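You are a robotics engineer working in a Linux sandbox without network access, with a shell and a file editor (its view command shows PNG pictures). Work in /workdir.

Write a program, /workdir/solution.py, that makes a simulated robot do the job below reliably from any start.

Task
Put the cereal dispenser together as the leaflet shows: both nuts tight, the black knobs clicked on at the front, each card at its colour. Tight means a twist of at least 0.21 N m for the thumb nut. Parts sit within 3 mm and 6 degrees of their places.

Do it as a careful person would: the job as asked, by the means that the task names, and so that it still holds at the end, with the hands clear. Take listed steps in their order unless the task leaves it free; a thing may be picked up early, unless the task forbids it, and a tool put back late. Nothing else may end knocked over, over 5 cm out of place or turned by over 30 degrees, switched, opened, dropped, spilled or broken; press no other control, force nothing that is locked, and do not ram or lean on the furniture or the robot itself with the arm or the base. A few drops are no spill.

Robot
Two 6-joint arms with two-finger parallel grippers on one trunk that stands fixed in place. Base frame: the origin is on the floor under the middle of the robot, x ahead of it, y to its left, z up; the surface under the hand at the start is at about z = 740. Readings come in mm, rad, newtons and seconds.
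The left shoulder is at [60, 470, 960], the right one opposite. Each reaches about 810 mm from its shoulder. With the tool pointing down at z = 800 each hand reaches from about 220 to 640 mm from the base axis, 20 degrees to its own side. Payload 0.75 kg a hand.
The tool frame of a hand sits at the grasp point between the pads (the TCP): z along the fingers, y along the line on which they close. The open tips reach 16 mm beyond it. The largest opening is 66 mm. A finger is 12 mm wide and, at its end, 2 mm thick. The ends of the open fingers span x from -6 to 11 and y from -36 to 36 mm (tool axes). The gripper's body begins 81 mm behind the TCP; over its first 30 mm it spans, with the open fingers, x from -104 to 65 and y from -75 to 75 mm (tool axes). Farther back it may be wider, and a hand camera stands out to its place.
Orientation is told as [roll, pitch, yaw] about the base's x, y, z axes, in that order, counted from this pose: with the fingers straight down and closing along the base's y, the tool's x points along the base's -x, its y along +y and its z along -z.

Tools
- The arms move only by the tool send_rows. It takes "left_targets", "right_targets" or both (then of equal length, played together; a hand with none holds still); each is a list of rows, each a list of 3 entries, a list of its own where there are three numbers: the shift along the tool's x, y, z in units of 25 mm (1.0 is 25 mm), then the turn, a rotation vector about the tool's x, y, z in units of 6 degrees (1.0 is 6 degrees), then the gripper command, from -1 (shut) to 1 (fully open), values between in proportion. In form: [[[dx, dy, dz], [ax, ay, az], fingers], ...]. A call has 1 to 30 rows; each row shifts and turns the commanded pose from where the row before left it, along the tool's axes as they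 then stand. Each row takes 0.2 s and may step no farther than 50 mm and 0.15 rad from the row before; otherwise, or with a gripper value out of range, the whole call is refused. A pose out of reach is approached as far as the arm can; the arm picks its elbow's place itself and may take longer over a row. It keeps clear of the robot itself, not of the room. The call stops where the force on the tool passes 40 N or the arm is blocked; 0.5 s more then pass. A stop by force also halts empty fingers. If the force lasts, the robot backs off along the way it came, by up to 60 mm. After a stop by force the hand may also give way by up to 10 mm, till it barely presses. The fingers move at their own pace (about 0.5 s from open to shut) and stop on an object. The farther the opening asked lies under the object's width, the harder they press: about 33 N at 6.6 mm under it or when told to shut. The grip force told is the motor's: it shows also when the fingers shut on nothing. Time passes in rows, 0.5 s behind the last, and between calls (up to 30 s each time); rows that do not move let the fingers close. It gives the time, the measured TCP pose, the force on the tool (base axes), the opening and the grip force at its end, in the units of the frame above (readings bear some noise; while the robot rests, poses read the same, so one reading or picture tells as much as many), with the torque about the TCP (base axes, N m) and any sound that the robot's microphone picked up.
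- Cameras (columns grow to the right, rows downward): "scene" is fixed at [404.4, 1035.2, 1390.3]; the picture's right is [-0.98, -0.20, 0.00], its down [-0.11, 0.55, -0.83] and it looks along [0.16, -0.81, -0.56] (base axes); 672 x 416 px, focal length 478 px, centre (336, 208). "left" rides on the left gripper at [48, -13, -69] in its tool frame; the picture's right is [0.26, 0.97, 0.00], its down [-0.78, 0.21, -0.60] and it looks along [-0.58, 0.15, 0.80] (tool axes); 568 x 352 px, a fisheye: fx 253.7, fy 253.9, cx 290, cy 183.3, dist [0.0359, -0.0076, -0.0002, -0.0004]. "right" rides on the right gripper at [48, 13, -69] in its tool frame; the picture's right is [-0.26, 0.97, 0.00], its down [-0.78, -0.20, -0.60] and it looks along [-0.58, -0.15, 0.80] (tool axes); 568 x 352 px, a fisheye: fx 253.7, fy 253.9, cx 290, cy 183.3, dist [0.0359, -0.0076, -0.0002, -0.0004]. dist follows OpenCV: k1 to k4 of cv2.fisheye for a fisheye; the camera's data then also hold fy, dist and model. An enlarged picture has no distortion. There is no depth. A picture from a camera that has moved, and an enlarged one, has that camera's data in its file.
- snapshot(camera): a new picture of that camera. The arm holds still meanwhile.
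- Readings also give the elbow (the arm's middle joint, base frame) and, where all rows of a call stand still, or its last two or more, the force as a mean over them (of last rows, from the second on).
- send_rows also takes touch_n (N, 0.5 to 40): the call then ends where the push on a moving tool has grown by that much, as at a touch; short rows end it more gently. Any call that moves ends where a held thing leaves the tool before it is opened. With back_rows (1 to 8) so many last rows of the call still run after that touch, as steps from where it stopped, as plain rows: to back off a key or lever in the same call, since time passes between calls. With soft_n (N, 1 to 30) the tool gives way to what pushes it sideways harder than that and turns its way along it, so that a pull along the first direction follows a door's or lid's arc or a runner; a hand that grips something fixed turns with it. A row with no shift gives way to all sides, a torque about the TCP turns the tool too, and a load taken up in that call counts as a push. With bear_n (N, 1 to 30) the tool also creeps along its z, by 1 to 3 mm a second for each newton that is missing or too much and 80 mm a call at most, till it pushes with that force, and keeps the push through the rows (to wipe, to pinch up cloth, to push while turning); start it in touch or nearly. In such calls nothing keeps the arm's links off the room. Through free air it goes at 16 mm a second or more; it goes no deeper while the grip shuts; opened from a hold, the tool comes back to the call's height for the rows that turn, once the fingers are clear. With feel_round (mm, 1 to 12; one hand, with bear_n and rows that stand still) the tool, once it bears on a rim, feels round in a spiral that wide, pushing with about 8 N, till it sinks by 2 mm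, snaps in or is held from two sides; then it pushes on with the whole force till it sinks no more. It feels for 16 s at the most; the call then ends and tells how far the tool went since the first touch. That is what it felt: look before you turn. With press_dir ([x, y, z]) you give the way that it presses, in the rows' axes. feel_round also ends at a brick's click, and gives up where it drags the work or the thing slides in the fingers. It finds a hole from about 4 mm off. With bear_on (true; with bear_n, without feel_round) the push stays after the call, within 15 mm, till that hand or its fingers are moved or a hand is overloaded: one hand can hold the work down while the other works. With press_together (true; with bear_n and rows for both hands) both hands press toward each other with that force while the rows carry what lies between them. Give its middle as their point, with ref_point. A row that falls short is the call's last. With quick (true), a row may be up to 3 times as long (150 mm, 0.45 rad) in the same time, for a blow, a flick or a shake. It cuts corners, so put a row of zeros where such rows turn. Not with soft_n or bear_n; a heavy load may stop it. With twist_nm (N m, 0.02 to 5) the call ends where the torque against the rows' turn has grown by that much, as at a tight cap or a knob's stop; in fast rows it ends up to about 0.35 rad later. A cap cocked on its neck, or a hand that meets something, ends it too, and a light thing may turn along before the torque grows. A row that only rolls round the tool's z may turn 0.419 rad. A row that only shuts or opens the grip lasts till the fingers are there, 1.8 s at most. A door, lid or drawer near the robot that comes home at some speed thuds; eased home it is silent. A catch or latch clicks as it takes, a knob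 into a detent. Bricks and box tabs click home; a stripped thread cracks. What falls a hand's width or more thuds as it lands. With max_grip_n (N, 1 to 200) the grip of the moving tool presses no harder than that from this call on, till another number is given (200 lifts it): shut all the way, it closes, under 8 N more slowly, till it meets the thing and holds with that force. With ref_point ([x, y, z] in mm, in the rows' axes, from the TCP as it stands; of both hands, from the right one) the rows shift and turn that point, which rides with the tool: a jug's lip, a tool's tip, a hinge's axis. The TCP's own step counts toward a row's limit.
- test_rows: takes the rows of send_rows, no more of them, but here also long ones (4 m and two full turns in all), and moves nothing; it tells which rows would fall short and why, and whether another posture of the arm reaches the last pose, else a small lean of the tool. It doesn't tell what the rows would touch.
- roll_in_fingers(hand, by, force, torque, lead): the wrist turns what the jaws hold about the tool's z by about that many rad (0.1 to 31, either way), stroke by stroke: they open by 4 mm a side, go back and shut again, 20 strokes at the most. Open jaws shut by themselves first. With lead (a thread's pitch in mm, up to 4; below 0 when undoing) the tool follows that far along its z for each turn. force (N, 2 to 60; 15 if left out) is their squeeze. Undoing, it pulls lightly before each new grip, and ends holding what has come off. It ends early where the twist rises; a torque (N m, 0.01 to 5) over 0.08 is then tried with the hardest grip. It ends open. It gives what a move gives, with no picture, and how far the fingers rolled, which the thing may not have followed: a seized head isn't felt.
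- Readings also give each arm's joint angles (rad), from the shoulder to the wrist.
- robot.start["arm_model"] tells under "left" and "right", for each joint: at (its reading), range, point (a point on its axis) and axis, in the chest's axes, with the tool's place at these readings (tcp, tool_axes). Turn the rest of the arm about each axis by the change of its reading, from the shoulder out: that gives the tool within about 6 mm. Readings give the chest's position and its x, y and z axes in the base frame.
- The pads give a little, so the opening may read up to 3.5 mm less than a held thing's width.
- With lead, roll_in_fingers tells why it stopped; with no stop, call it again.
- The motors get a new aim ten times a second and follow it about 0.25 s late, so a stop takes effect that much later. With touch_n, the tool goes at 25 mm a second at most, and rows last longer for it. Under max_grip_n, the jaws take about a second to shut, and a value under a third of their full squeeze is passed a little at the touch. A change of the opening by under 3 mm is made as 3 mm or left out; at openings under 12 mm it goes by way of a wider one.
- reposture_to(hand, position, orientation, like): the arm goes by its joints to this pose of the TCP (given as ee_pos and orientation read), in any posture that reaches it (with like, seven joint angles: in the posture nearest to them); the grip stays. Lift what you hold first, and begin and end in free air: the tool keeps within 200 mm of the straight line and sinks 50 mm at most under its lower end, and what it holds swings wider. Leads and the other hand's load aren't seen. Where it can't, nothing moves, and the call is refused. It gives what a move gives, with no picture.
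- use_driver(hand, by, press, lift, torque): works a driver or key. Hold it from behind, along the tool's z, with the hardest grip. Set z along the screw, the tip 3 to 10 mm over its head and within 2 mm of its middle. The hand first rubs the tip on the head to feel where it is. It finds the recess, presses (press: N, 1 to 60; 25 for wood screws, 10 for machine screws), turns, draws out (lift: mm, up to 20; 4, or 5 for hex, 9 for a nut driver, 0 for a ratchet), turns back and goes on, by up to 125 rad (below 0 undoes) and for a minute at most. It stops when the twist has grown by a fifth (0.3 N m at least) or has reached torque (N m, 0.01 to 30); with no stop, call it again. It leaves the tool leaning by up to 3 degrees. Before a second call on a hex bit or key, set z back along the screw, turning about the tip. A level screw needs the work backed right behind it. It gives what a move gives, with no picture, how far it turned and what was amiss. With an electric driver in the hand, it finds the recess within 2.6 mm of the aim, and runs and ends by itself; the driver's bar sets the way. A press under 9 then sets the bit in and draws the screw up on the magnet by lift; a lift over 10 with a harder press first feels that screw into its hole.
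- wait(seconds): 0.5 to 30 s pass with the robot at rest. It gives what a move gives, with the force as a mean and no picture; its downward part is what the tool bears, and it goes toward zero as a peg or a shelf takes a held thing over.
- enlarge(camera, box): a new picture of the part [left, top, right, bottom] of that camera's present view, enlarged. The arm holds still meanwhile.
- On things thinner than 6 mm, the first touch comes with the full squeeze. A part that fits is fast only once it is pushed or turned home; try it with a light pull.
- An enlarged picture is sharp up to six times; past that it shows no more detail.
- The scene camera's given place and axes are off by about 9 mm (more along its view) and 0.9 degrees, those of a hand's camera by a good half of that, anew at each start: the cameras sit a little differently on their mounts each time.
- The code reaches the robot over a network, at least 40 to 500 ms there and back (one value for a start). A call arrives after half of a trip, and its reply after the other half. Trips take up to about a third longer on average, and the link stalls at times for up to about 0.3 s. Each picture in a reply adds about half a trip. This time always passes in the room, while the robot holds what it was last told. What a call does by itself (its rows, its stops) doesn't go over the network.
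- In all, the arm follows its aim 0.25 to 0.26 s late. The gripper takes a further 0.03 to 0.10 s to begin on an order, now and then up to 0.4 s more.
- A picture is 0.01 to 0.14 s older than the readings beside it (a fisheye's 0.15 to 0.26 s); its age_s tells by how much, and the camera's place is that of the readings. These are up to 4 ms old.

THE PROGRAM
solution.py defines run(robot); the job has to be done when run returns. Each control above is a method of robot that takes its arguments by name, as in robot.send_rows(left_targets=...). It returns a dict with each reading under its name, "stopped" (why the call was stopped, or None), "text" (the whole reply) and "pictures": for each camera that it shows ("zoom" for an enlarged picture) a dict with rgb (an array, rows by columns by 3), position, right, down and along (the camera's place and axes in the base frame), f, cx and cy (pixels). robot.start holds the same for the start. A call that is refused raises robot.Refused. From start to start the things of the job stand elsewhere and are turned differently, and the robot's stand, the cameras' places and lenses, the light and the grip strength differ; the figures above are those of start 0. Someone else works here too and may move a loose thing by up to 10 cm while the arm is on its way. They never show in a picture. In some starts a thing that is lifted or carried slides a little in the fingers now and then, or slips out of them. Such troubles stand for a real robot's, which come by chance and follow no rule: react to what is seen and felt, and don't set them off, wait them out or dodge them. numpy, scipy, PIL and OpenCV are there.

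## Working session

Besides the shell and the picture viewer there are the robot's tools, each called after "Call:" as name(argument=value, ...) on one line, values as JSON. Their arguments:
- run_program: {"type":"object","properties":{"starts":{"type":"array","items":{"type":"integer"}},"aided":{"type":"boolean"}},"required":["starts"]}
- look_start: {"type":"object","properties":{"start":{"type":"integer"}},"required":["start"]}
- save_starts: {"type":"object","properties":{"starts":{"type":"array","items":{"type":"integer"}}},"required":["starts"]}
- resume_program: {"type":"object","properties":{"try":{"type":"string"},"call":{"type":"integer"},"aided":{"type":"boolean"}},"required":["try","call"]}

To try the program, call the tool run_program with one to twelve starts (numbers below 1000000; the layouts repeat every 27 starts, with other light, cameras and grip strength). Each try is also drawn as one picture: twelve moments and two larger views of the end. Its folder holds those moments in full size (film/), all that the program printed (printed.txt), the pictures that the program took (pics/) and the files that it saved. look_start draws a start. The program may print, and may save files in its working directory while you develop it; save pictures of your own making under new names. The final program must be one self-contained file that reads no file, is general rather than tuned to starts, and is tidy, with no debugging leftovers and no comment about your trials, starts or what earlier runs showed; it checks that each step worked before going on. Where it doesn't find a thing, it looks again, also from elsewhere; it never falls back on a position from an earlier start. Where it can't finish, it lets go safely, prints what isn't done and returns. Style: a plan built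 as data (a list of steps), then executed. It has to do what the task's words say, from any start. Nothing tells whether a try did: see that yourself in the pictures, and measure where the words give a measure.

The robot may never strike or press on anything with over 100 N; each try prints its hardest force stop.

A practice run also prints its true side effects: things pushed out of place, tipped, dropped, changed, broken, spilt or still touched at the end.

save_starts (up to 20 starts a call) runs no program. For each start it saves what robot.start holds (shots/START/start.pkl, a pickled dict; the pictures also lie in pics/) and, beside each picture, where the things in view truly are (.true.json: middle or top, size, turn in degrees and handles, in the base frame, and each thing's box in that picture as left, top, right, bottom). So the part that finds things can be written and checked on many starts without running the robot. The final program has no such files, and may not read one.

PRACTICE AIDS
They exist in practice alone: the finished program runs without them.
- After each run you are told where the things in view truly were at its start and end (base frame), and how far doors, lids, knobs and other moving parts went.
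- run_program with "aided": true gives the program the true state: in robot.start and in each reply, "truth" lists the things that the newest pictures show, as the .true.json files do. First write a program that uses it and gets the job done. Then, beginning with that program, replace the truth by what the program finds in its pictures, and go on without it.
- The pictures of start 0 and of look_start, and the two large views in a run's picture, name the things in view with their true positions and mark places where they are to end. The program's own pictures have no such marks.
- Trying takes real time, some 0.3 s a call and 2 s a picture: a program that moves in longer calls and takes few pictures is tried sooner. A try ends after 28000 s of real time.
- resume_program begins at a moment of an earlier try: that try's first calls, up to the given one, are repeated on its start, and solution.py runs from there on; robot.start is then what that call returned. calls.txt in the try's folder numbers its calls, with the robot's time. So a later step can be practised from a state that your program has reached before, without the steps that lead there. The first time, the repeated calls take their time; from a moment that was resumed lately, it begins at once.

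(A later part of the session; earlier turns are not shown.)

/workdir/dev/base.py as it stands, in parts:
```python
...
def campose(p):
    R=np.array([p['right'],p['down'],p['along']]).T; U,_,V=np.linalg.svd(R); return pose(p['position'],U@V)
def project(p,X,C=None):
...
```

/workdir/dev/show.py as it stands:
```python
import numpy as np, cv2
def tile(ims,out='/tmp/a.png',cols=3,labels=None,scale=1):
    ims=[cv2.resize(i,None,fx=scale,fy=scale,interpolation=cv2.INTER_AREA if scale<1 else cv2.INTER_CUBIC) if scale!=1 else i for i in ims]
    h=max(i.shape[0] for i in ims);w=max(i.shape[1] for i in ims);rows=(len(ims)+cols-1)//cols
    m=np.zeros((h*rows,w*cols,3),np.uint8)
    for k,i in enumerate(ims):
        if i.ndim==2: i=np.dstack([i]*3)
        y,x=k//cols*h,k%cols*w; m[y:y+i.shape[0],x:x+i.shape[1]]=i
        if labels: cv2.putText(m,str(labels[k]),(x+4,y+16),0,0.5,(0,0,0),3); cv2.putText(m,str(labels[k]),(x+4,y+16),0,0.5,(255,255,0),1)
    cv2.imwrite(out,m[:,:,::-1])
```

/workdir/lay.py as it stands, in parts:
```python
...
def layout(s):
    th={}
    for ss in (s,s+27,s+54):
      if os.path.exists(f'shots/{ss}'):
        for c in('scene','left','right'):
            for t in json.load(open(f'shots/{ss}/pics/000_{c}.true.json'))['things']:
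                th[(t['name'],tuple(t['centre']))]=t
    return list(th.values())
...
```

View /tmp/a.png

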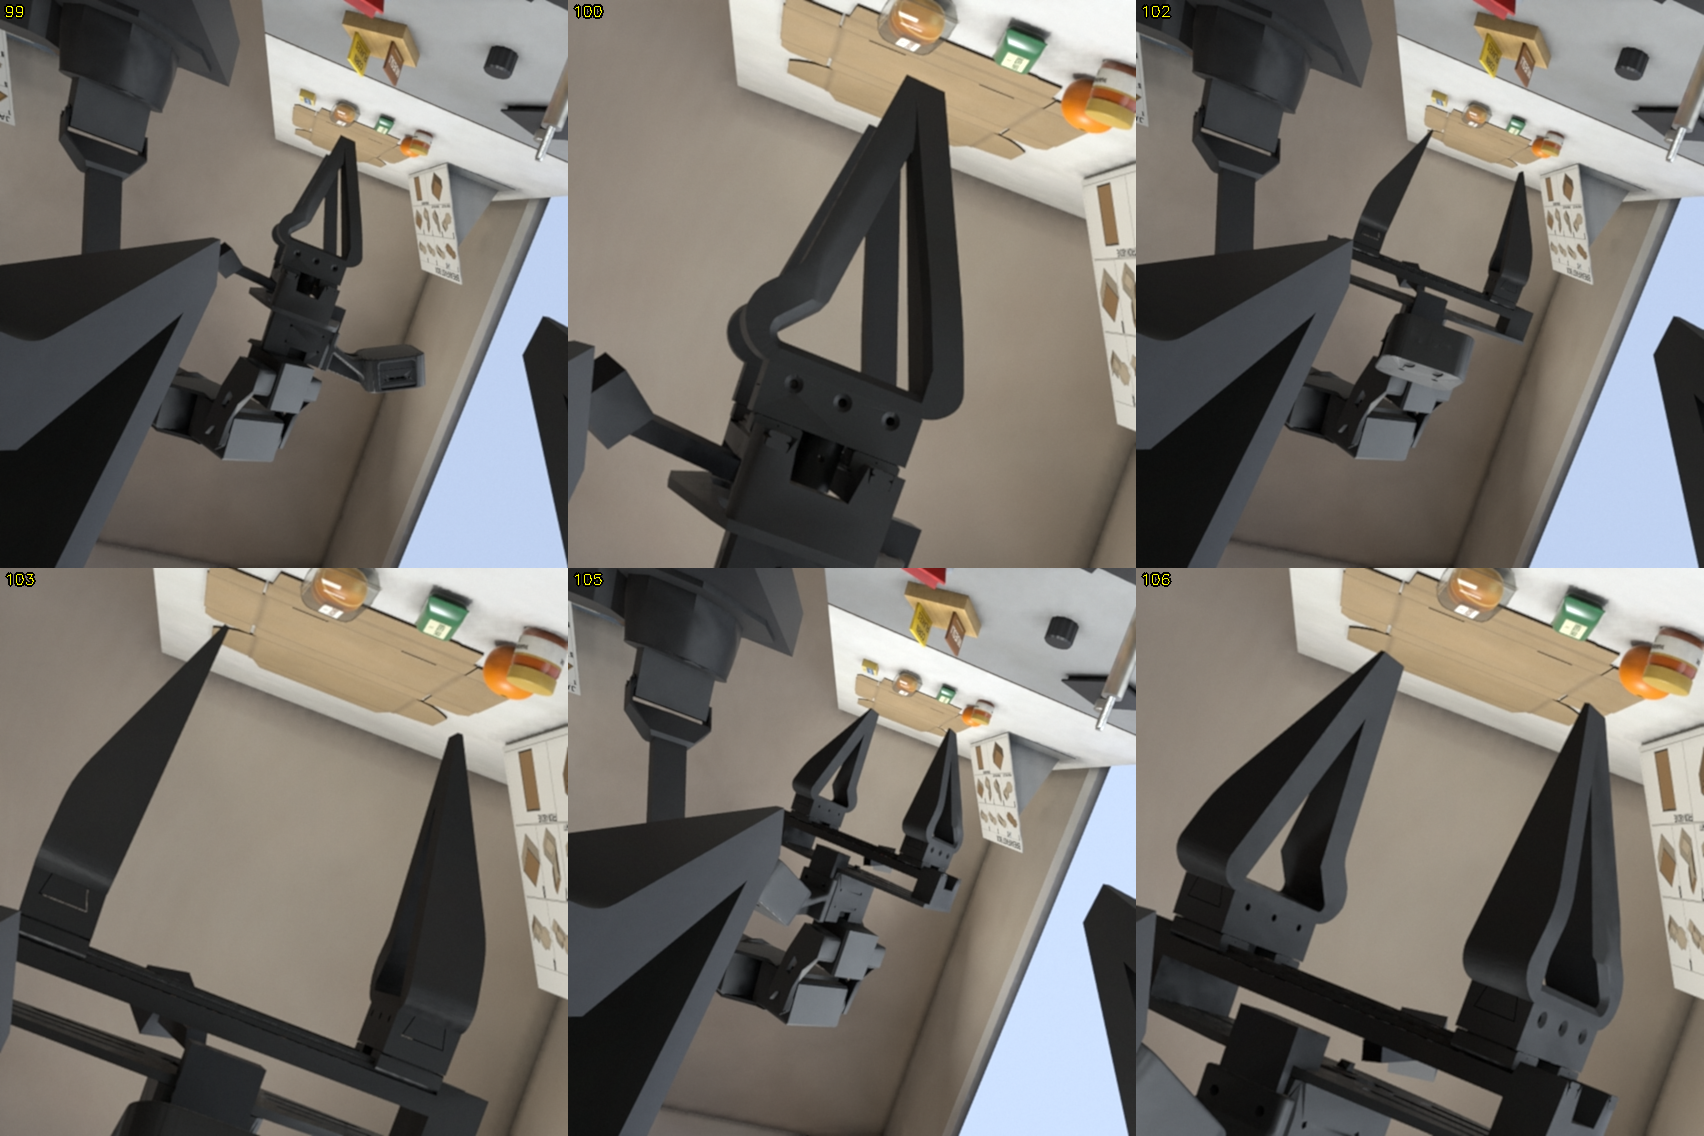

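View /tmp/b.png

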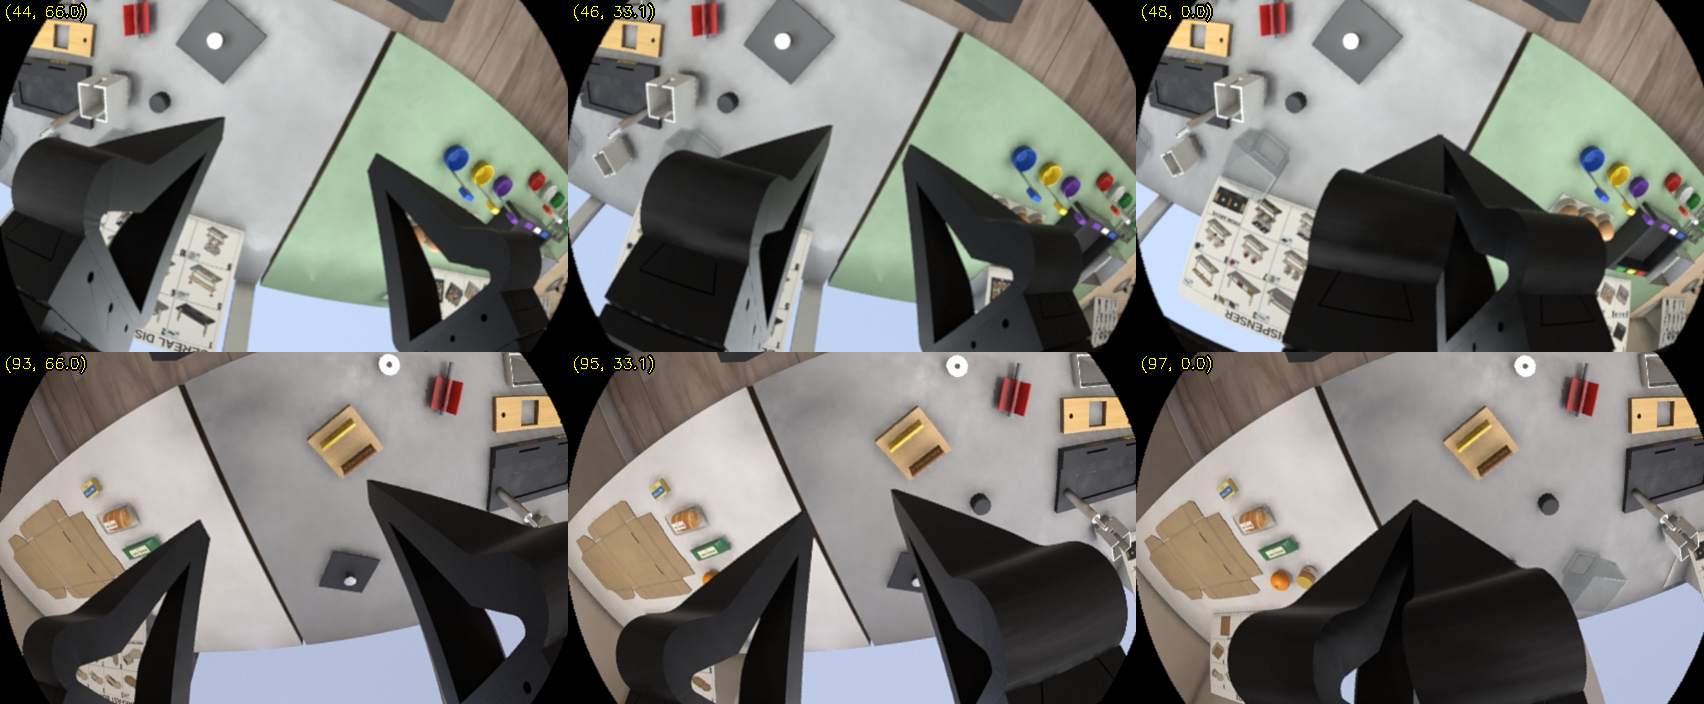

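```bash
mkdir -p /workdir/src; cd /workdir; cat > src/a_geometry.py <<'EOF'
import itertools
import math
from dataclasses import dataclass

import cv2
import numpy as np
from scipy.spatial import ConvexHull
from scipy.spatial.transform import Rotation

cv2.setNumThreads(1)

# ------------------------------------------------------------------------------------------------
# Geometry. Lengths are in mm, angles in rad, poses are 4 x 4 matrices.
# ------------------------------------------------------------------------------------------------

TABLE = 740.0
DEG = math.pi / 180
UP = np.array([0.0, 0.0, 1.0])
norm = np.linalg.norm


def rx(a):
    c, s = math.cos(a), math.sin(a)
    return np.array([[1, 0, 0], [0, c, -s], [0, s, c]])


def ry(a):
    c, s = math.cos(a), math.sin(a)
    return np.array([[c, 0, s], [0, 1, 0], [-s, 0, c]])


def rz(a):
    c, s = math.cos(a), math.sin(a)
    return np.array([[c, -s, 0], [s, c, 0], [0, 0, 1]])


def rot(vector):
    return cv2.Rodrigues(np.asarray(vector, float))[0]


def rotvec(R):
    return Rotation.from_matrix(R).as_rotvec()


def pose(p=(0, 0, 0), R=None):
    T = np.eye(4)
    T[:3, 3] = p
    if R is not None:
        T[:3, :3] = R
    return T


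def inv(T):
    return pose(-T[:3, :3].T @ T[:3, 3], T[:3, :3].T)


def apply(T, points):
    return np.asarray(points, float) @ T[:3, :3].T + T[:3, 3]


def shifted(T, by):
    return pose(by) @ T


def on_table(x, y, yaw):
    return pose((x, y, TABLE), rz(yaw))


def yaw_of(T):
    return math.atan2(T[1, 0] - T[0, 1], T[0, 0] + T[1, 1])


def wrap(a, period=2 * math.pi):
    return (a + period / 2) % period - period / 2


def unit(v):
    return np.asarray(v, float) / (norm(v) + 1e-12)


def angle_between(a, b):
    return math.acos(min(1.0, max(-1.0, float(unit(a) @ unit(b)))))


def skew(v):
    return np.array([[0, -v[2], v[1]], [v[2], 0, -v[0]], [-v[1], v[0], 0]])


def motion(twist, pivot):
    """The rigid motion that turns by twist[3:] about the pivot and shifts by twist[:3]."""
    R = rot(twist[3:])
    return pose(pivot - R @ pivot + twist[:3], R)


def twist_of(D, pivot):
    return np.r_[apply(D, pivot) - pivot, rotvec(D[:3, :3])]


def carry(T, pivot):
    """The matrix that takes a small twist in the axes of T to one about the pivot."""
    R = T[:3, :3]
    return np.block([[R, skew(T[:3, 3] - pivot) @ R], [np.zeros((3, 3)), R]])


def spread(T, shift, turn, pivot):
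    """Covariance about the pivot for standard deviations (mm, degrees) given in the axes of T."""
    A = carry(T, pivot) * np.r_[np.broadcast_to(shift, 3), np.broadcast_to(turn, 3) * DEG]
    return A @ A.T


def blend(A, B, share):
    D = inv(A) @ B
    return A @ pose(D[:3, 3] * share, rot(rotvec(D[:3, :3]) * share))


def apart(A, B):
    return norm(A[:3, 3] - B[:3, 3]), norm(rotvec(A[:3, :3].T @ B[:3, :3]))
EOF
cat > src/b_shapes.py <<'EOF'
# ------------------------------------------------------------------------------------------------
# Shapes: the edges that a camera sees, and convex solids for hiding and for clearance.
# ------------------------------------------------------------------------------------------------


def rect(hx, hy, z, x=0.0, y=0.0):
    return np.array([[x + hx, y + hy, z], [x - hx, y + hy, z], [x - hx, y - hy, z], [x + hx, y - hy, z]], float)


def circle(centre, r, axis=UP, n=24):
    u = unit(np.cross(axis, [0.0, 1.0, 0.0] if abs(axis[1]) < 0.9 else [1.0, 0.0, 0.0]))
    v = np.cross(axis, u)
    a = np.arange(n)[:, None] * 2 * math.pi / n
    return np.asarray(centre, float) + r * (np.cos(a) * u + np.sin(a) * v)


class Shape:
    FACES = 12

    def __init__(self, clear=False):
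        self.clear = clear
        self.edges, self.rods, self.hulls, self.outline = [], [], [], []
        self._planes = None

    def line(self, a, b):
        self.edges.append((a, b))

    def loop(self, points, outline=False):
        sides = list(zip(points, np.roll(points, -1, 0)))
        self.edges += sides
        if outline:
            self.outline += sides

    def ring(self, centre, r, axis=UP, outline=False):
        self.loop(circle(centre, r * 1.006, axis), outline)

    def solid(self, *point_sets):
        self.hulls.append(np.vstack(point_sets))

    def block(self, x0, x1, y0, y1, z0, z1):
        self.solid(list(itertools.product((x0, x1), (y0, y1), (z0, z1))))

    def sides(self, low, high):
        self.edges += list(zip(low, high))

    def rod(self, a, b, r):
        a, b = np.array(a, float), np.array(b, float)
        self.rods.append((a, b, r))
        self.solid(circle(a, r, unit(b - a), 10), circle(b, r, unit(b - a), 10))

    def frame(self, hx, hy, holes, z0, z1, y=0.0):
        """A plate with a row of holes (x, half length, y, half width) through it."""
        ends = [-hx] + [e for h in holes for e in (h[0] - h[1], h[0] + h[1])] + [hx]
        for x0, x1 in zip(ends[::2], ends[1::2]):
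            self.block(x0, x1, y - hy, y + hy, z0, z1)
        self.block(-hx, hx, y - hy, holes[0][2] - holes[0][3], z0, z1)
        self.block(-hx, hx, holes[0][2] + holes[0][3], y + hy, z0, z1)

    def segments(self, eye):
        """All edges as (n, 2, 3), with the outlines of the rods as seen from the eye."""
        found = list(self.edges)
        for a, b, r in self.rods:
            axis = unit(b - a)
            out = eye - a - axis * ((eye - a) @ axis)
            c = min(0.999, r / (norm(out) + 1e-9))
            for s in (-1, 1):
                offset = r * (c * unit(out) + s * math.sqrt(1 - c * c) * np.cross(axis, unit(out)))
                found.append((a + offset, b + offset))
        return np.array(found, float).reshape(-1, 2, 3)

    @property
    def planes(self):
        """(solids, faces, 4): a point is inside a solid where all of n . x + d are negative."""
        if self._planes is None:
            faces = [np.unique(ConvexHull(h).equations.round(4), axis=0) for h in self.hulls]
            most = max(len(f) for f in faces)
            self._planes = np.array([np.vstack([f] + [f[:1]] * (most - len(f))) for f in faces], np.float32)
            self.corners = np.vstack(self.hulls)
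            self.low, self.high = self.corners.min(0), self.corners.max(0)
            self.middle, self.radius = (self.low + self.high) / 2, norm(self.high - self.low) / 2
        return self._planes

    def hides(self, eye, points, margin):
        """Which points lie behind or in a solid that is grown by the margin."""
        planes = self.planes
        rays = points - eye
        length = norm(rays, axis=1)
        along = np.clip(rays @ (self.middle - eye) / length ** 2, 0, 1)
        near = norm(eye + rays * along[:, None] - self.middle, axis=1) < self.radius + abs(margin)
        hidden = np.zeros(len(points), bool)
        if near.any():
            start = (planes[..., :3] @ eye + planes[..., 3] - margin).astype(np.float32)[..., None]
            rate = planes[..., :3] @ rays[near].T.astype(np.float32) + np.float32(1e-9)
            cross = -start / rate
            enter = np.where(rate < 0, cross, 0).max(1)
            leave = np.where(rate > 0, cross, 1).min(1)
            hidden[near] = ((enter < leave) & (enter < 1) & (leave > 0)).any(0)
        return hidden

    def distance(self, points):
        """A lower bound of each point's distance from the solids, negative inside."""
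        planes = self.planes
        return (planes[..., :3] @ points.T.astype(np.float32) + planes[..., 3:]).max(1).min(0)
EOF
cat > src/d_vision.py <<'EOF'
# ------------------------------------------------------------------------------------------------
# Vision: find shapes on the table, and fit their edges to pictures.
# ------------------------------------------------------------------------------------------------


class View:
    """A picture with its camera's pose T. Blinds are (shape, pose in the camera's frame)."""

    def __init__(self, picture, T=None, blinds=()):
        self.picture, self.blinds = picture, list(blinds)
        self.rgb = np.ascontiguousarray(picture["rgb"])
        self.height, self.width = self.rgb.shape[:2]
        u, _, v = np.linalg.svd(np.array([picture[k] for k in ("right", "down", "along")]).T)
        self.told = pose(picture["position"], u @ v)
        self.T = self.told if T is None else T
        self.f, self.fisheye = float(picture["f"]), picture.get("model") == "fisheye"
        self.levels = {}

    def tones(self, level=0):
        """The picture on a scale that lifts dark tones, smoothed for steps of 2 ** level pixels."""
        if level not in self.levels:
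            if level == 0:
                self.levels[0] = cv2.GaussianBlur(np.log(self.rgb.astype(np.float32) + 22), (0, 0), 0.7)
            else:
                self.levels[level] = cv2.GaussianBlur(self.tones(), (0, 0), 0.5 * 2 ** level)
        return self.levels[level]

    def project(self, points):
        c = (np.asarray(points, float) - self.T[:3, 3]) @ self.T[:3, :3]
        p = self.picture
        if self.fisheye:
            r = np.hypot(c[..., 0], c[..., 1]) + 1e-9
            t = np.arctan2(r, c[..., 2])
            k = p["dist"]
            s = t * (1 + t * t * (k[0] + t * t * (k[1] + t * t * (k[2] + t * t * k[3])))) / r
            s = np.where(t < 1.06, s, 1e3)
            return np.stack([p["f"] * s * c[..., 0] + p["cx"], p["fy"] * s * c[..., 1] + p["cy"]], -1) - PIXEL
        z = np.maximum(c[..., 2], 1e-3)
        return np.stack([self.f * c[..., 0] / z + p["cx"], self.f * c[..., 1] / z + p["cy"]], -1) - PIXEL

    def inside(self, uv, border=3):
        return ((uv[..., 0] > border) & (uv[..., 0] < self.width - 1 - border)
                & (uv[..., 1] > border) & (uv[..., 1] < self.height - 1 - border))

    def sees(self, points, own=(), others=()):
        """Which points are in the picture and not hidden by these (shape, pose) pairs."""
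        seen = self.inside(self.project(points))
        blinds = [(shape, self.T @ T, 1.5) for shape, T in self.blinds]
        for shape, T, margin in [(*o, -0.35) for o in own] + blinds + [(*o, 0.8) for o in others]:
            if seen.any() and not shape.clear:
                back = inv(T)
                seen[seen] = ~shape.hides(apply(back, self.T[:3, 3]), apply(back, points[seen]), margin)
        return seen

    def read(self, image, uv):
        flat = np.clip(uv, -1e4, 1e4).reshape(-1, uv.shape[-2], 2).astype(np.float32)
        got = cv2.remap(image, flat, None, cv2.INTER_LINEAR, borderMode=cv2.BORDER_REPLICATE)
        return got.reshape(uv.shape[:-1] + image.shape[2:])

    def colour(self, points, others=()):
        """The median colour at those of the points that can be seen, or None."""
        points = points[self.sees(points, others=others)]
        return np.median(self.read(self.rgb, self.project(points)), 0) if len(points) else None

    def edge_points(self, bodies, others, most):
        """Points spread evenly over the visible edges, with the edges' directions."""
        eye = self.T[:3, 3]
        ends = np.concatenate([apply(T, shape.segments(apply(inv(T), eye))) for shape, T in bodies])
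        steps = np.linspace(0, 1, 9)[None, :, None]
        fine = ends[:, :1] + (ends[:, 1:] - ends[:, :1]) * steps
        uv = self.project(fine)
        pixels = np.minimum(norm(np.diff(uv, axis=1), axis=2), 300)
        pixels *= self.inside(uv[:, 1:], -60) | self.inside(uv[:, :-1], -60)
        total = np.cumsum(pixels.ravel())
        if total[-1] < 30:
            return np.zeros((0, 3)), np.zeros((0, 3))
        marks = np.arange(1.5, total[-1], max(3.0, total[-1] / most))
        piece = np.searchsorted(total, marks)
        share = 1 - (total[piece] - marks) / pixels.ravel()[piece]
        edge = piece // 8
        way = ends[edge, 1] - ends[edge, 0]
        points = ends[edge, 0] + way * ((piece % 8 + share) / 8)[:, None]
        seen = self.sees(points, bodies, others)
        return points[seen], (way / norm(way, axis=1, keepdims=True))[seen]

    def gauge(self, points, ways, pivot):
        """Pixels, edge normals, and how far each point moves along its normal with a twist."""
        uv = self.project(points)
        slope = np.stack([self.project(points + 0.05 * e) - uv for e in np.eye(3)], 2) / 0.05
        tangent = np.einsum("nij,nj->ni", slope, ways)
        tangent /= norm(tangent, axis=1, keepdims=True) + 1e-9
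        normal = tangent[:, ::-1] * [1, -1]
        pull = np.clip(np.einsum("ni,nij->nj", normal, slope), -60, 60)
        return uv, normal, np.c_[pull, np.cross(points - pivot, pull)]

    def crossings(self, uv, normal, reach, level, keep=5):
        """The strongest picture edges along each normal: their offsets (pixels) and strengths."""
        step = 2 ** level
        k = np.arange(-reach - 2, reach + 3) * step
        tangent = normal[:, ::-1] * [-1, 1]
        line = uv[:, None] + k[None, :, None] * normal[:, None]
        rows = [self.read(self.tones(level), line + s * step * tangent[:, None]) for s in (-2, -1, 0, 1, 2)]
        mean = sum(rows) / 5
        across = norm(mean[:, 2:] - mean[:, :-2], axis=2)
        lengthwise = norm(rows[4] + rows[3] - rows[1] - rows[0], axis=2)[:, 1:-1] / 3
        a, b, c = across[:, :-2], across[:, 1:-1], across[:, 2:]
        backdrop = cv2.blur(across, (11, 1))[:, 1:-1]
        power = np.maximum(0, np.minimum(b - 1.6 * lengthwise[:, 1:-1], 2 * (b - 0.8 * backdrop)) - 0.004)
        strength = power / (power + 0.03) * ((b > a) & (b >= c) & self.inside(line[:, 2:-2], 1))
        offset = k[2:-2] + step * np.clip((a - c) / (2 * (a - 2 * b + c) - 1e-9), -0.5, 0.5)
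        best = np.argsort(-strength, axis=1)[:, :keep]
        return np.take_along_axis(offset, best, 1), np.take_along_axis(strength, best, 1)


PIXEL = 0.5


@dataclass
class Fit:
    move: np.ndarray        # the rigid motion that lays the bodies onto the pictures
    info: np.ndarray        # what the pictures alone tell about a twist about the pivot
    twist: np.ndarray       # the twist that the pictures alone ask for, times info
    match: float            # mean strength of the picture edges right under the model's edges
    count: int              # how many edge points were looked at


def fit(views, bodies, pivot, cov, others=(), most=700, starts=24):
    """Move the bodies (shape, pose) as one, within the covariance, onto the pictures' edges."""
    rng = np.random.default_rng(1)
    values, vectors = np.linalg.eigh(cov)
    root = vectors * np.sqrt(np.maximum(values, 1e-12))
    z = np.zeros(6)
    scale = 1.0
    for stage in range(4):
        move = motion(root @ z, pivot)
        placed = [(shape, move @ T) for shape, T in bodies]
        parts = []
        for view in views:
            points, ways = view.edge_points(placed, others, most if stage else most * 2 // 3)
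            if len(points) < 6:
                continue
            uv, normal, J = view.gauge(points, ways, apply(move, pivot))
            doubt = scale * float(np.percentile(norm(J @ root, axis=1), 70))
            wanted = 2.8 * doubt + 3 if stage < 2 else 5
            level = int(np.clip(math.ceil(math.log2(wanted / 30)), 0, 3))
            offset, strength = view.crossings(uv, normal, int(min(40, wanted / 2 ** level + 2)), level)
            blur = np.hypot(0.8 * 2 ** level, 0.22 * norm(J[:, :3], axis=1))
            parts.append((J, offset, strength, blur, np.full(len(J), doubt)))
        if not parts:
            return Fit(np.eye(4), np.zeros((6, 6)), np.zeros(6), 0.0, 0)
        J, offset, strength, blur, doubt = (np.concatenate(p) for p in zip(*parts))
        G = J @ root
        share = min(0.25, 60 / len(J))

        def assign(steps, width):
            miss = (offset - (steps @ G.T)[..., None]).astype(np.float32)
            return miss, strength * np.exp(-0.5 * (miss / width[:, None].astype(np.float32)) ** 2)

        def worth(steps, width):
            return share * assign(steps, width)[1].max(2).sum(1) - 0.25 * ((steps + z) ** 2).sum(1)

        steps = np.zeros((1, 6))
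        widths = [1.6 * blur, blur, blur, blur]
        if stage < 2:
            wide = np.maximum(0.3 * doubt, 1.5 * blur)
            trials = rng.normal(size=(12 * starts, 6)) * scale * rng.uniform(0.4, 1.3, (12 * starts, 1))
            steps = np.vstack([steps, trials[np.argsort(-worth(trials, wide))[:starts >> stage]]])
            widths = [wide ** (1 - t) * blur ** t for t in (0, 0, 0.2, 0.4, 0.6, 0.8, 1, 1)]
        for width in widths:
            miss, near = assign(steps, width)
            near = near ** 2
            total = near.sum(2)
            pull = (near * miss).sum(2) / (total + 1e-9)
            weight = share * total / (total + 0.05) / width ** 2
            H = np.einsum("mn,ni,nj->mij", weight, G, G, optimize=True) + np.eye(6)
            steps = steps + 1.3 * np.linalg.solve(H, ((weight * pull) @ G - steps - z)[..., None])[..., 0]
        best = steps[np.argmax(worth(steps, blur))]
        z = z + best
        scale *= 0.35
    info = (J.T * weight[0]) @ J
    twist = root @ z
    match = float(assign(best[None], blur)[1].max(2).mean())
    return Fit(motion(twist, pivot), info, info @ twist + np.linalg.pinv(root.T) @ z, match, len(J))


def edge_field(views, xs, ys, z):
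    """Edges on the level plane at height z, as strength times exp(2i direction), and where seen."""
    grid = np.stack([*np.meshgrid(xs, ys), np.full((len(ys), len(xs)), z)], -1)
    field, seen = np.zeros(grid.shape[:2], np.complex64), np.zeros(grid.shape[:2], np.float32)
    for view in views:
        uv = view.project(grid)
        valid = view.inside(uv)
        if valid.sum() < 50:
            continue
        for shape, T in view.blinds:
            back = inv(view.T @ T)
            coarse = grid[::4, ::4]
            hidden = shape.hides(apply(back, view.T[:3, 3]), apply(back, coarse.reshape(-1, 3)), 2.0)
            hidden = cv2.dilate(hidden.reshape(coarse.shape[:2]).astype(np.uint8), np.ones((2, 2), np.uint8))
            valid &= ~np.kron(hidden, np.ones((4, 4), np.uint8))[:len(ys), :len(xs)].astype(bool)
        pixels = (xs[1] - xs[0]) * view.f / norm(grid[len(ys) // 2, len(xs) // 2] - view.T[:3, 3])
        image = view.read(view.tones(int(np.clip(round(math.log2(pixels)), 0, 2))), uv)
        slope = (cv2.Sobel(image, cv2.CV_32F, 1, 0) + 1j * cv2.Sobel(image, cv2.CV_32F, 0, 1)) / 4
        square = (slope * slope).sum(2)
        size = np.sqrt(np.abs(square))
        power = np.maximum(0, size - 0.9 * cv2.blur(size, (7, 7)) - 0.002)
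        field += valid * square / (size * size + 1e-9) * power / (power + 0.02)
        seen += valid
    field /= np.maximum(seen, 1)
    return np.dstack([field.real, field.imag]).astype(np.float32), seen > 0


def search(views, shape, window, period, count, cell=2.0):
    """The likeliest upright poses of the shape on the table within (x0, x1, y0, y1), best first."""
    ends = np.array(shape.outline, float)
    reach = norm(ends[..., :2], axis=2).max()
    pad = int(reach / cell) + 2
    xs = np.arange(window[0] - pad * cell, window[1] + pad * cell, cell)
    ys = np.arange(window[2] - pad * cell, window[3] + pad * cell, cell)
    length = norm(ends[:, 1] - ends[:, 0], axis=1)
    marks = np.linspace(0, length.sum(), 90, endpoint=False) + length.sum() / 180
    edge = np.searchsorted(np.cumsum(length), marks)
    way = (ends[edge, 1] - ends[edge, 0]) / length[edge, None]
    points = ends[edge, 1] - way * (np.cumsum(length)[edge] - marks)[:, None]
    heights = points[:, 2].round()
    fields = {}
    for z in np.unique(heights):
        field = cv2.GaussianBlur(edge_field(views, xs, ys, TABLE + z)[0], (0, 0), 0.9)
        fields[z] = [np.ascontiguousarray(field[..., k]) for k in (0, 1)]
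    rows, columns = len(ys) - 2 * pad, len(xs) - 2 * pad
    best, best_yaw = np.full((rows, columns), -1e9, np.float32), np.zeros((rows, columns), np.float32)
    turns = max(1, math.ceil(period * reach / (2.6 * cell)))
    for yaw in np.arange(turns) * period / turns:
        total = np.zeros((rows, columns), np.float32)
        cells = np.rint(points @ rz(yaw).T / cell).astype(int) + pad
        phase = 2 * (np.arctan2(way[:, 1], way[:, 0]) + yaw) + math.pi
        for (i, j, _), z, a in zip(cells, heights, phase):
            for part, factor in zip(fields[z], (math.cos(a), math.sin(a))):
                cv2.scaleAdd(part[j:j + rows, i:i + columns], factor, total, total)
        best_yaw[total > best] = yaw
        best = np.maximum(best, total)
    found = []
    for _ in range(count):
        j, i = np.unravel_index(np.argmax(best), best.shape)
        found.append((float(best[j, i]) / len(points), on_table(xs[i + pad], ys[j + pad], float(best_yaw[j, i]))))
        cv2.circle(best, (int(i), int(j)), int(max(6, 0.3 * reach) / cell), -1e9, -1)
    return found
EOF
cat > dev/lib.py <<'EOF'
import os,glob,sys,pickle,time,json
os.environ['OPENBLAS_NUM_THREADS']='1'
for _f in sorted(glob.glob('/workdir/src/[a-z]_*.py')):
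    exec(compile(open(_f).read(),_f,'exec'))
from show import tile
np.set_printoptions(precision=2,suppress=True,linewidth=160)
def overlay(view,bodies,others=(),col=(0,255,0),im=None,most=2500,up=1):
    if im is None: im=cv2.resize(view.rgb,None,fx=up,fy=up,interpolation=cv2.INTER_CUBIC) if up>1 else view.rgb.copy()
    p,_=view.edge_points(bodies,others,most)
    if len(p):
        for u in np.rint((view.project(p)+.5)*up-.5).astype(int):
            if 0<=u[1]<im.shape[0] and 0<=u[0]<im.shape[1]: im[u[1],u[0]]=col
    return im
EOF
cat > dev/pmodels.py <<'EOF'
from lib import *
G={}
def stand(p):
    s=Shape(); L=143; f=-65; h=p['h']; hl=p['hl']; yl=p['yl']; py=p['py']
    s.loop(rect(L,65,0)); s.loop(rect(L,(yl+65)/2,hl,0,(yl-65)/2))
    for x in(-L,L):
        s.line((x,yl,h),(x,65,h)); s.line((x,65,0),(x,65,h)); s.line((x,f,0),(x,f,hl))
    s.line((-L,65,h),(L,65,h)); s.outline+=[((-L,65,12),(L,65,12)),((-L,f,12),(L,f,12)),((L,f,12),(L,65,12)),((-L,f,12),(-L,65,12))]
    s.loop(rect(p['rx'],p['ry'],h,0,p['rc'])); s.loop(rect(p['rx'],p['ry'],p['rz'],0,p['rc']))
    s.block(-L,L,f,65,0,p['rz']); s.frame(L,65,[(0,p['rx'],p['rc'],p['ry'])],0,h); s.block(-L,L,f,yl,0,hl)
    for k in(-1,1):
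        s.loop(rect(p['sx'],p['sy'],hl,k*p['st'],p['sc']))
        s.loop(np.array([(k*p['st']+a*p['lx'],f,z) for a,z in((-1,p['l0']),(1,p['l0']),(1,p['l1']),(-1,p['l1']))]))
        x=k*p['px']; s.rod((x,py,h),(x,py,p['ph']),p['pr']); s.ring((x,py,p['ph']),p['pr']); s.ring((x,py,h),p['pr'])
        s.rod((x,py,p['ph']),(x,py,p['th']),p['tr']); s.ring((x,py,p['th']),p['tr'])
    return s
G['cereal stand']=(stand,dict(h=12,hl=16,yl=-30,py=20,rx=101,ry=29,rc=20,rz=5,sx=29,sy=2.5,st=55,sc=-50,lx=28,l0=3,l1=13,px=125,ph=108,pr=9,th=132,tr=4),2*math.pi)
def bridge(p):
    s=Shape(); s.loop(rect(141,p['w'],p['h']),True); s.loop(rect(141,p['w'],0)); s.sides(rect(141,p['w'],0),rect(141,p['w'],p['h']))
    for k in(-1,1):
        a,b=rect(p['qx'],p['qy'],p['h'],k*p['st']),rect(p['qx'],p['qy'],0,k*p['st']); s.loop(a,True); s.loop(b); s.sides(a,b); s.ring((k*p['px'],0,p['h']),p['r'])
    s.frame(141,p['w'],[(k*p['st'],p['qx'],0,p['qy']) for k in(-1,1)],0,p['h']); return s
G['bridge board']=(bridge,dict(w=29.5,h=12,qx=22,qy=22,st=55,px=125,r=5),math.pi)
def chute(p):
    s=Shape(); o=29;i=p['i'];H=p['H'];w=p['w'];z0=p['z0'];zs=p['zs']
    for k in(-1,1):
        for r in(o,i):
            s.line((k*r,-r,H),(k*r,r,H)); s.outline.append(s.edges[-1])
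            for m in(-1,1):
                s.line((m*w,k*r,H),(m*r,k*r,H)); s.outline.append(s.edges[-1]); s.line((m*w,k*r,H),(m*w,k*r,zs))
            s.line((-w,k*r,zs),(w,k*r,zs))
        s.block(k*i,k*o,-o,o,z0,H); s.block(-o,o,k*i,k*o,z0,zs)
        for m in(-1,1): s.block(m*w,m*o,k*i,k*o,z0,H); s.line((m*w,k*i,H),(m*w,k*o,H))
    s.loop(rect(o,o,z0)); s.sides(rect(o,o,z0),rect(o,o,H)); s.loop(rect(p['b'],p['b'],0)); s.sides(rect(p['b']-.6,p['b']-.6,0),rect(p['t']-.6,p['t']-.6,z0))
    s.loop(rect(p['hole'],p['hole'],p['zf']))
    s.solid(rect(p['b'],p['b'],0),rect(p['t'],p['t'],z0)); s.block(-o,o,-o,o,z0,p['zf']); return s
G['cereal chute']=(chute,dict(i=26,H=84,w=5.5,z0=16,zs=46,b=19,t=21,hole=18,zf=19),math.pi)
def wheel(p):
    s=Shape(); c=p['c']; Y=np.array([0,1.,0]); y0,y1=p['y0'],p['y1']
    for a,b in((-40.5,y0),(y1,40.5)): s.rod((0,a,c),(0,b,c),p['r'])
    s.ring((0,-40.5,c),p['r']-.4,Y); s.ring((0,40.5,c),p['r']-.4,Y)
    for k in range(6):
        T=pose((0,0,c),ry(k*math.pi/3)); t=p['t']; R=p['R']
        for m in(-1,1):
            P=apply(T,[(p['r'],y0,m*t),(R,y0,m*t),(R,y1,m*t),(p['r'],y1,m*t)])
            for a,b in zip(P,P[1:]): s.line(a,b)
            if k in(0,3) and m==1: s.outline+=[(a*[1,1,0]+[0,0,c],b*[1,1,0]+[0,0,c]) for a,b in zip(P,P[1:])]
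        s.solid(apply(T,list(itertools.product((0,R),(y0,y1),(-t,t)))))
    for x in(-1,1): s.outline+=[((x*4.5,-40,c),(x*4.5,y0,c)),((x*11.2,y0,39),(x*11.2,y1,39))]
    return s
G['paddle wheel']=(wheel,dict(c=20,y0=-15,y1=32,r=4.5,t=1.2,R=22.5),2*math.pi)
def hopper(p):
    s=Shape(True); o=48; H=98
    s.loop(rect(o,o,H),True); s.loop(rect(p['i'],p['i'],H),True); s.loop(rect(o,o,p['zs'])); s.sides(rect(o-.6,o-.6,p['zs']),rect(o-.6,o-.6,H))
    s.loop(rect(p['n'],p['n'],p['zn']),True); s.loop(rect(p['ni'],p['ni'],p['zi'])); s.loop(rect(p['b'],p['b'],0),True); s.sides(rect(p['n']-.5,p['n']-.5,p['zn']),rect(o-.6,o-.6,p['zs'])); s.sides(rect(p['b']-.5,p['b']-.5,0),rect(p['n']-.5,p['n']-.5,p['zn']))
    s.block(-o,o,-o,o,0,H); return s
G['cereal hopper']=(hopper,dict(i=45.5,zs=50,n=25,zn=14,ni=22,zi=14,b=24),math.pi/2)
def lid(p):
    s=Shape(); s.loop(rect(50,50,p['z1']),True); s.loop(rect(50,50,p['z0'])); s.loop(rect(p['b'],p['b'],0)); s.block(-50,50,-50,50,p['z0'],p['z1']); s.block(-p['b'],p['b'],-p['b'],p['b'],0,p['z0'])
    s.rod((0,0,p['k0']),(0,0,p['k1']),p['r']); s.ring((0,0,p['k1']),p['r'],outline=True); s.ring((0,0,p['k0']),p['r']); s.ring((0,0,32),p['rt']); return s
G['hopper lid']=(lid,dict(z0=6,z1=10,b=44,k0=16,k1=30,r=11,rt=9),math.pi/2)
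def nut(p):
    s=Shape(); s.rod((0,0,p['z0']),(0,0,p['h']),p['r']); s.ring((0,0,p['h']),p['r'],outline=True); s.ring((0,0,p['z0']),p['r']); s.ring((0,0,p['h']),p['ri'],outline=True); return s
G['thumb nut']=(nut,dict(z0=4,h=15,r=14.2,ri=4),0)
def knob(p):
    s=Shape(); s.rod((0,0,0),(0,0,p['z1']),p['r']); s.ring((0,0,p['z1']),p['r'],outline=True); s.ring((0,0,0),p['r']); s.ring((0,0,22),p['rt']); return s
G['wheel knob']=(knob,dict(z1=20,r=16,rt=14.3),0)
def pan(p):
    s=Shape(); s.loop(rect(100,28,18),True); s.loop(rect(100-p['t'],28-p['t'],18)); s.loop(rect(100-p['d'],28-p['d'],0)); s.loop(rect(100-p['e'],28-p['e'],p['zf']))
    s.frame(100,28,[(0,100-p['t'],0,28-p['t'])],0.5,18); return s
G['crumb pan']=(pan,dict(t=2,d=1,e=3,zf=2),math.pi)
def rack(p):
    s=Shape(); a,b=rect(p['x'],p['y'],0),rect(p['x'],p['y'],p['h']); s.loop(a); s.loop(b,True); s.sides(a,b); s.solid(a,b)
    for k in(-1,1):
        a,b=rect(28,p['t'],p['h'],0,k*p['d']),rect(28,p['t'],p['H'],0,k*p['d']); s.loop(a); s.loop(b,True); s.sides(a,b); s.solid(a,b)
    return s
G['rack']=(rack,dict(x=37,y=42,h=16,t=2,d=24,H=47),math.pi)
EOF
cat > dev/measure.py <<'EOF'
from pmodels import *
import lay
sys.path.insert(0,'/workdir')
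def data(name):
    out=[]
    for run in ['005_start2','005_start12','005_start25','005_start16']+(['007_start12'] if name in('cereal stand','bridge board','crumb pan') else []):
        L=pickle.load(open(f'/workdir/runs/{run}/log.pkl','rb')); L=L[0] if isinstance(L,tuple) else L
        th=lay.layout(int(run.split('start')[1]))
        if name=='rack':
            c=[t for t in th if t['name']=='name card'][:2]; th=[dict(name='rack',centre=list((np.array(c[0]['centre'])+c[1]['centre'])/2),yaw=c[0]['yaw'])]
        for l in L:
            if 'dist' in l['pic']: continue
            if l['tag']==name or (name=='rack' and l['tag']=='name card') or l['tag']=='stand':
                v=View(l['pic'],blinds=BL(l))
                t=min([t for t in th if t['name']==name],key=lambda t:norm(v.project(np.array(t['centre']))-284))
                out.append((v,on_table(*t['centre'][:2],t['yaw']*DEG),l))
    return out
def BL(l):
    s=Shape(); w=l.get('width',66)/2
    for k in(-1,1): s.solid([(x,k*(w+y),z) for x,y,z in[(-4,0,16),(8,0,16),(-4,2,16),(8,2,16),(-25,0,-60),(30,0,-60),(-25,22,-60),(30,22,-60),(-18,24,-40),(24,24,-40)]])
    import base
    C=inv(l['T'])@View(l['pic']).told
    return [(s,inv(C))]
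def run(name,its=4,fix=()):
    f,p,per=G[name]; p=dict(p); D=[]
    for v,T,l in data(name):
        sh=f(p); c=T[:3,3]
        sc,T1=search([v],sh,(c[0]-35,c[0]+35,c[1]-35,c[1]+35),per,1,1.5)[0]
        y=yaw_of(T)+(wrap(yaw_of(T1)-yaw_of(T),per if name not in('cereal stand',) else math.pi) if per else 0)
        if abs(y-yaw_of(T))>.2: y=yaw_of(T)
        T1=on_table(T1[0,3],T1[1,3],y)
        r=fit([v],[(sh,T1)],c,spread(T1,(3,3,6),(3,3,3),c)); D.append([v,r.move@T1,r.match])
    keys=[k for k in p if k not in fix]
    for it in range(its):
        H=np.eye(len(keys))*.02; g=np.zeros(len(keys)); sh=f(p); shs=[f({**p,k:p[k]+.01}) for k in keys]
        med=np.median([d[2] for d in D])
        for d in D:
            v,T,m=d; c=T[:3,3]
            r=fit([v],[(sh,T)],c,spread(T,1.5,1.5,c)); T=d[1]=r.move@T; d[2]=r.match
            if r.match<.8*med: continue
            eye=apply(inv(T),v.T[:3,3]); S=sh.segments(eye); dS=[(x.segments(eye)-S)/.01 for x in shs]
            ln=norm(S[:,1]-S[:,0],axis=1); e=np.concatenate([[i]*max(1,int(l/3)) for i,l in enumerate(ln)]); fr=np.concatenate([(np.arange(max(1,int(l/3)))+.5)/max(1,int(l/3)) for l in ln])[:,None]
            P=apply(T,S[e,0]*(1-fr)+S[e,1]*fr); ok=v.sees(P,[(sh,T)]); e,fr,P=e[ok],fr[ok],P[ok]
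            W=(S[e,1]-S[e,0])@T[:3,:3].T; uv,n,J=v.gauge(P,W,c)
            Jp=np.array([(((x[e,0]*(1-fr)+x[e,1]*fr)@T[:3,:3].T)*J[:,:3]).sum(1) for x in dS]).T
            off,st=v.crossings(uv,n,14,0); px=norm(J[:,:3],axis=1); wd=np.hypot(.7,px*max(.25,1.6*.6**it))
            w=(st*np.exp(-.5*(off/wd[:,None])**2))**2; tot=w.sum(1); pull=(w*off).sum(1)/(tot+1e-9); w=tot/(tot+.05)/np.hypot(1,.2*px)**2*.1
            A=np.c_[J,Jp]; HH=(A.T*w)@A+np.diag([.02]*3+[200]*3+[0]*len(keys)); gg=(A.T*w)@pull
            K=np.linalg.solve(HH[:6,:6],HH[:6,6:]); H+=HH[6:,6:]-HH[6:,:6]@K; g+=gg[6:]-K.T@gg[:6]
        dp=np.linalg.solve(H,g)*1.2
        for k,x in zip(keys,dp): p[k]+=x
    print(name,{k:round(float(x),1) for k,x in p.items()},'match',np.round(np.percentile([d[2] for d in D],[10,50,90]),2),len(D))
    return p,D,f(p)
if __name__=='__main__':
    ims=[]
    for name in sys.argv[2:]:
        p,D,sh=run(name,8); D.sort(key=lambda d:-d[2]); n=int(sys.argv[1])
        ims+=[overlay(v,[(sh,T)]) for v,T,m in D[:max(n,len(D)*2//3):max(1,len(D)*2//3//n)][:n]]
    tile(ims,'/tmp/a.png',3)
EOF
cp lay.py dev/; cd dev; sed -i "s|f'shots/|f'/workdir/shots/|g" lay.py; time python3 measure.py 3 'cereal chute' 'paddle wheel' 'cereal hopper'
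```

```text
cereal chute {'i': 26.1, 'H': 85.0, 'w': 5.6, 'z0': 13.9, 'zs': 50.7, 'b': 19.7, 't': 21.0, 'hole': 19.1, 'zf': 22.1} match [0.66 0.71 0.74] 6
paddle wheel {'c': 18.5, 'y0': -14.5, 'y1': 33.2, 'r': 4.9, 't': 1.3, 'R': 22.3} match [0.62 0.67 0.72] 18
cereal hopper {'i': 44.9, 'zs': 49.2, 'n': 24.7, 'zn': 11.8, 'ni': 24.7, 'zi': 11.8, 'b': 24.6} match [0.2  0.36 0.47] 17
real	0m25.969s
user	0m24.549s
sys	0m1.127s
```

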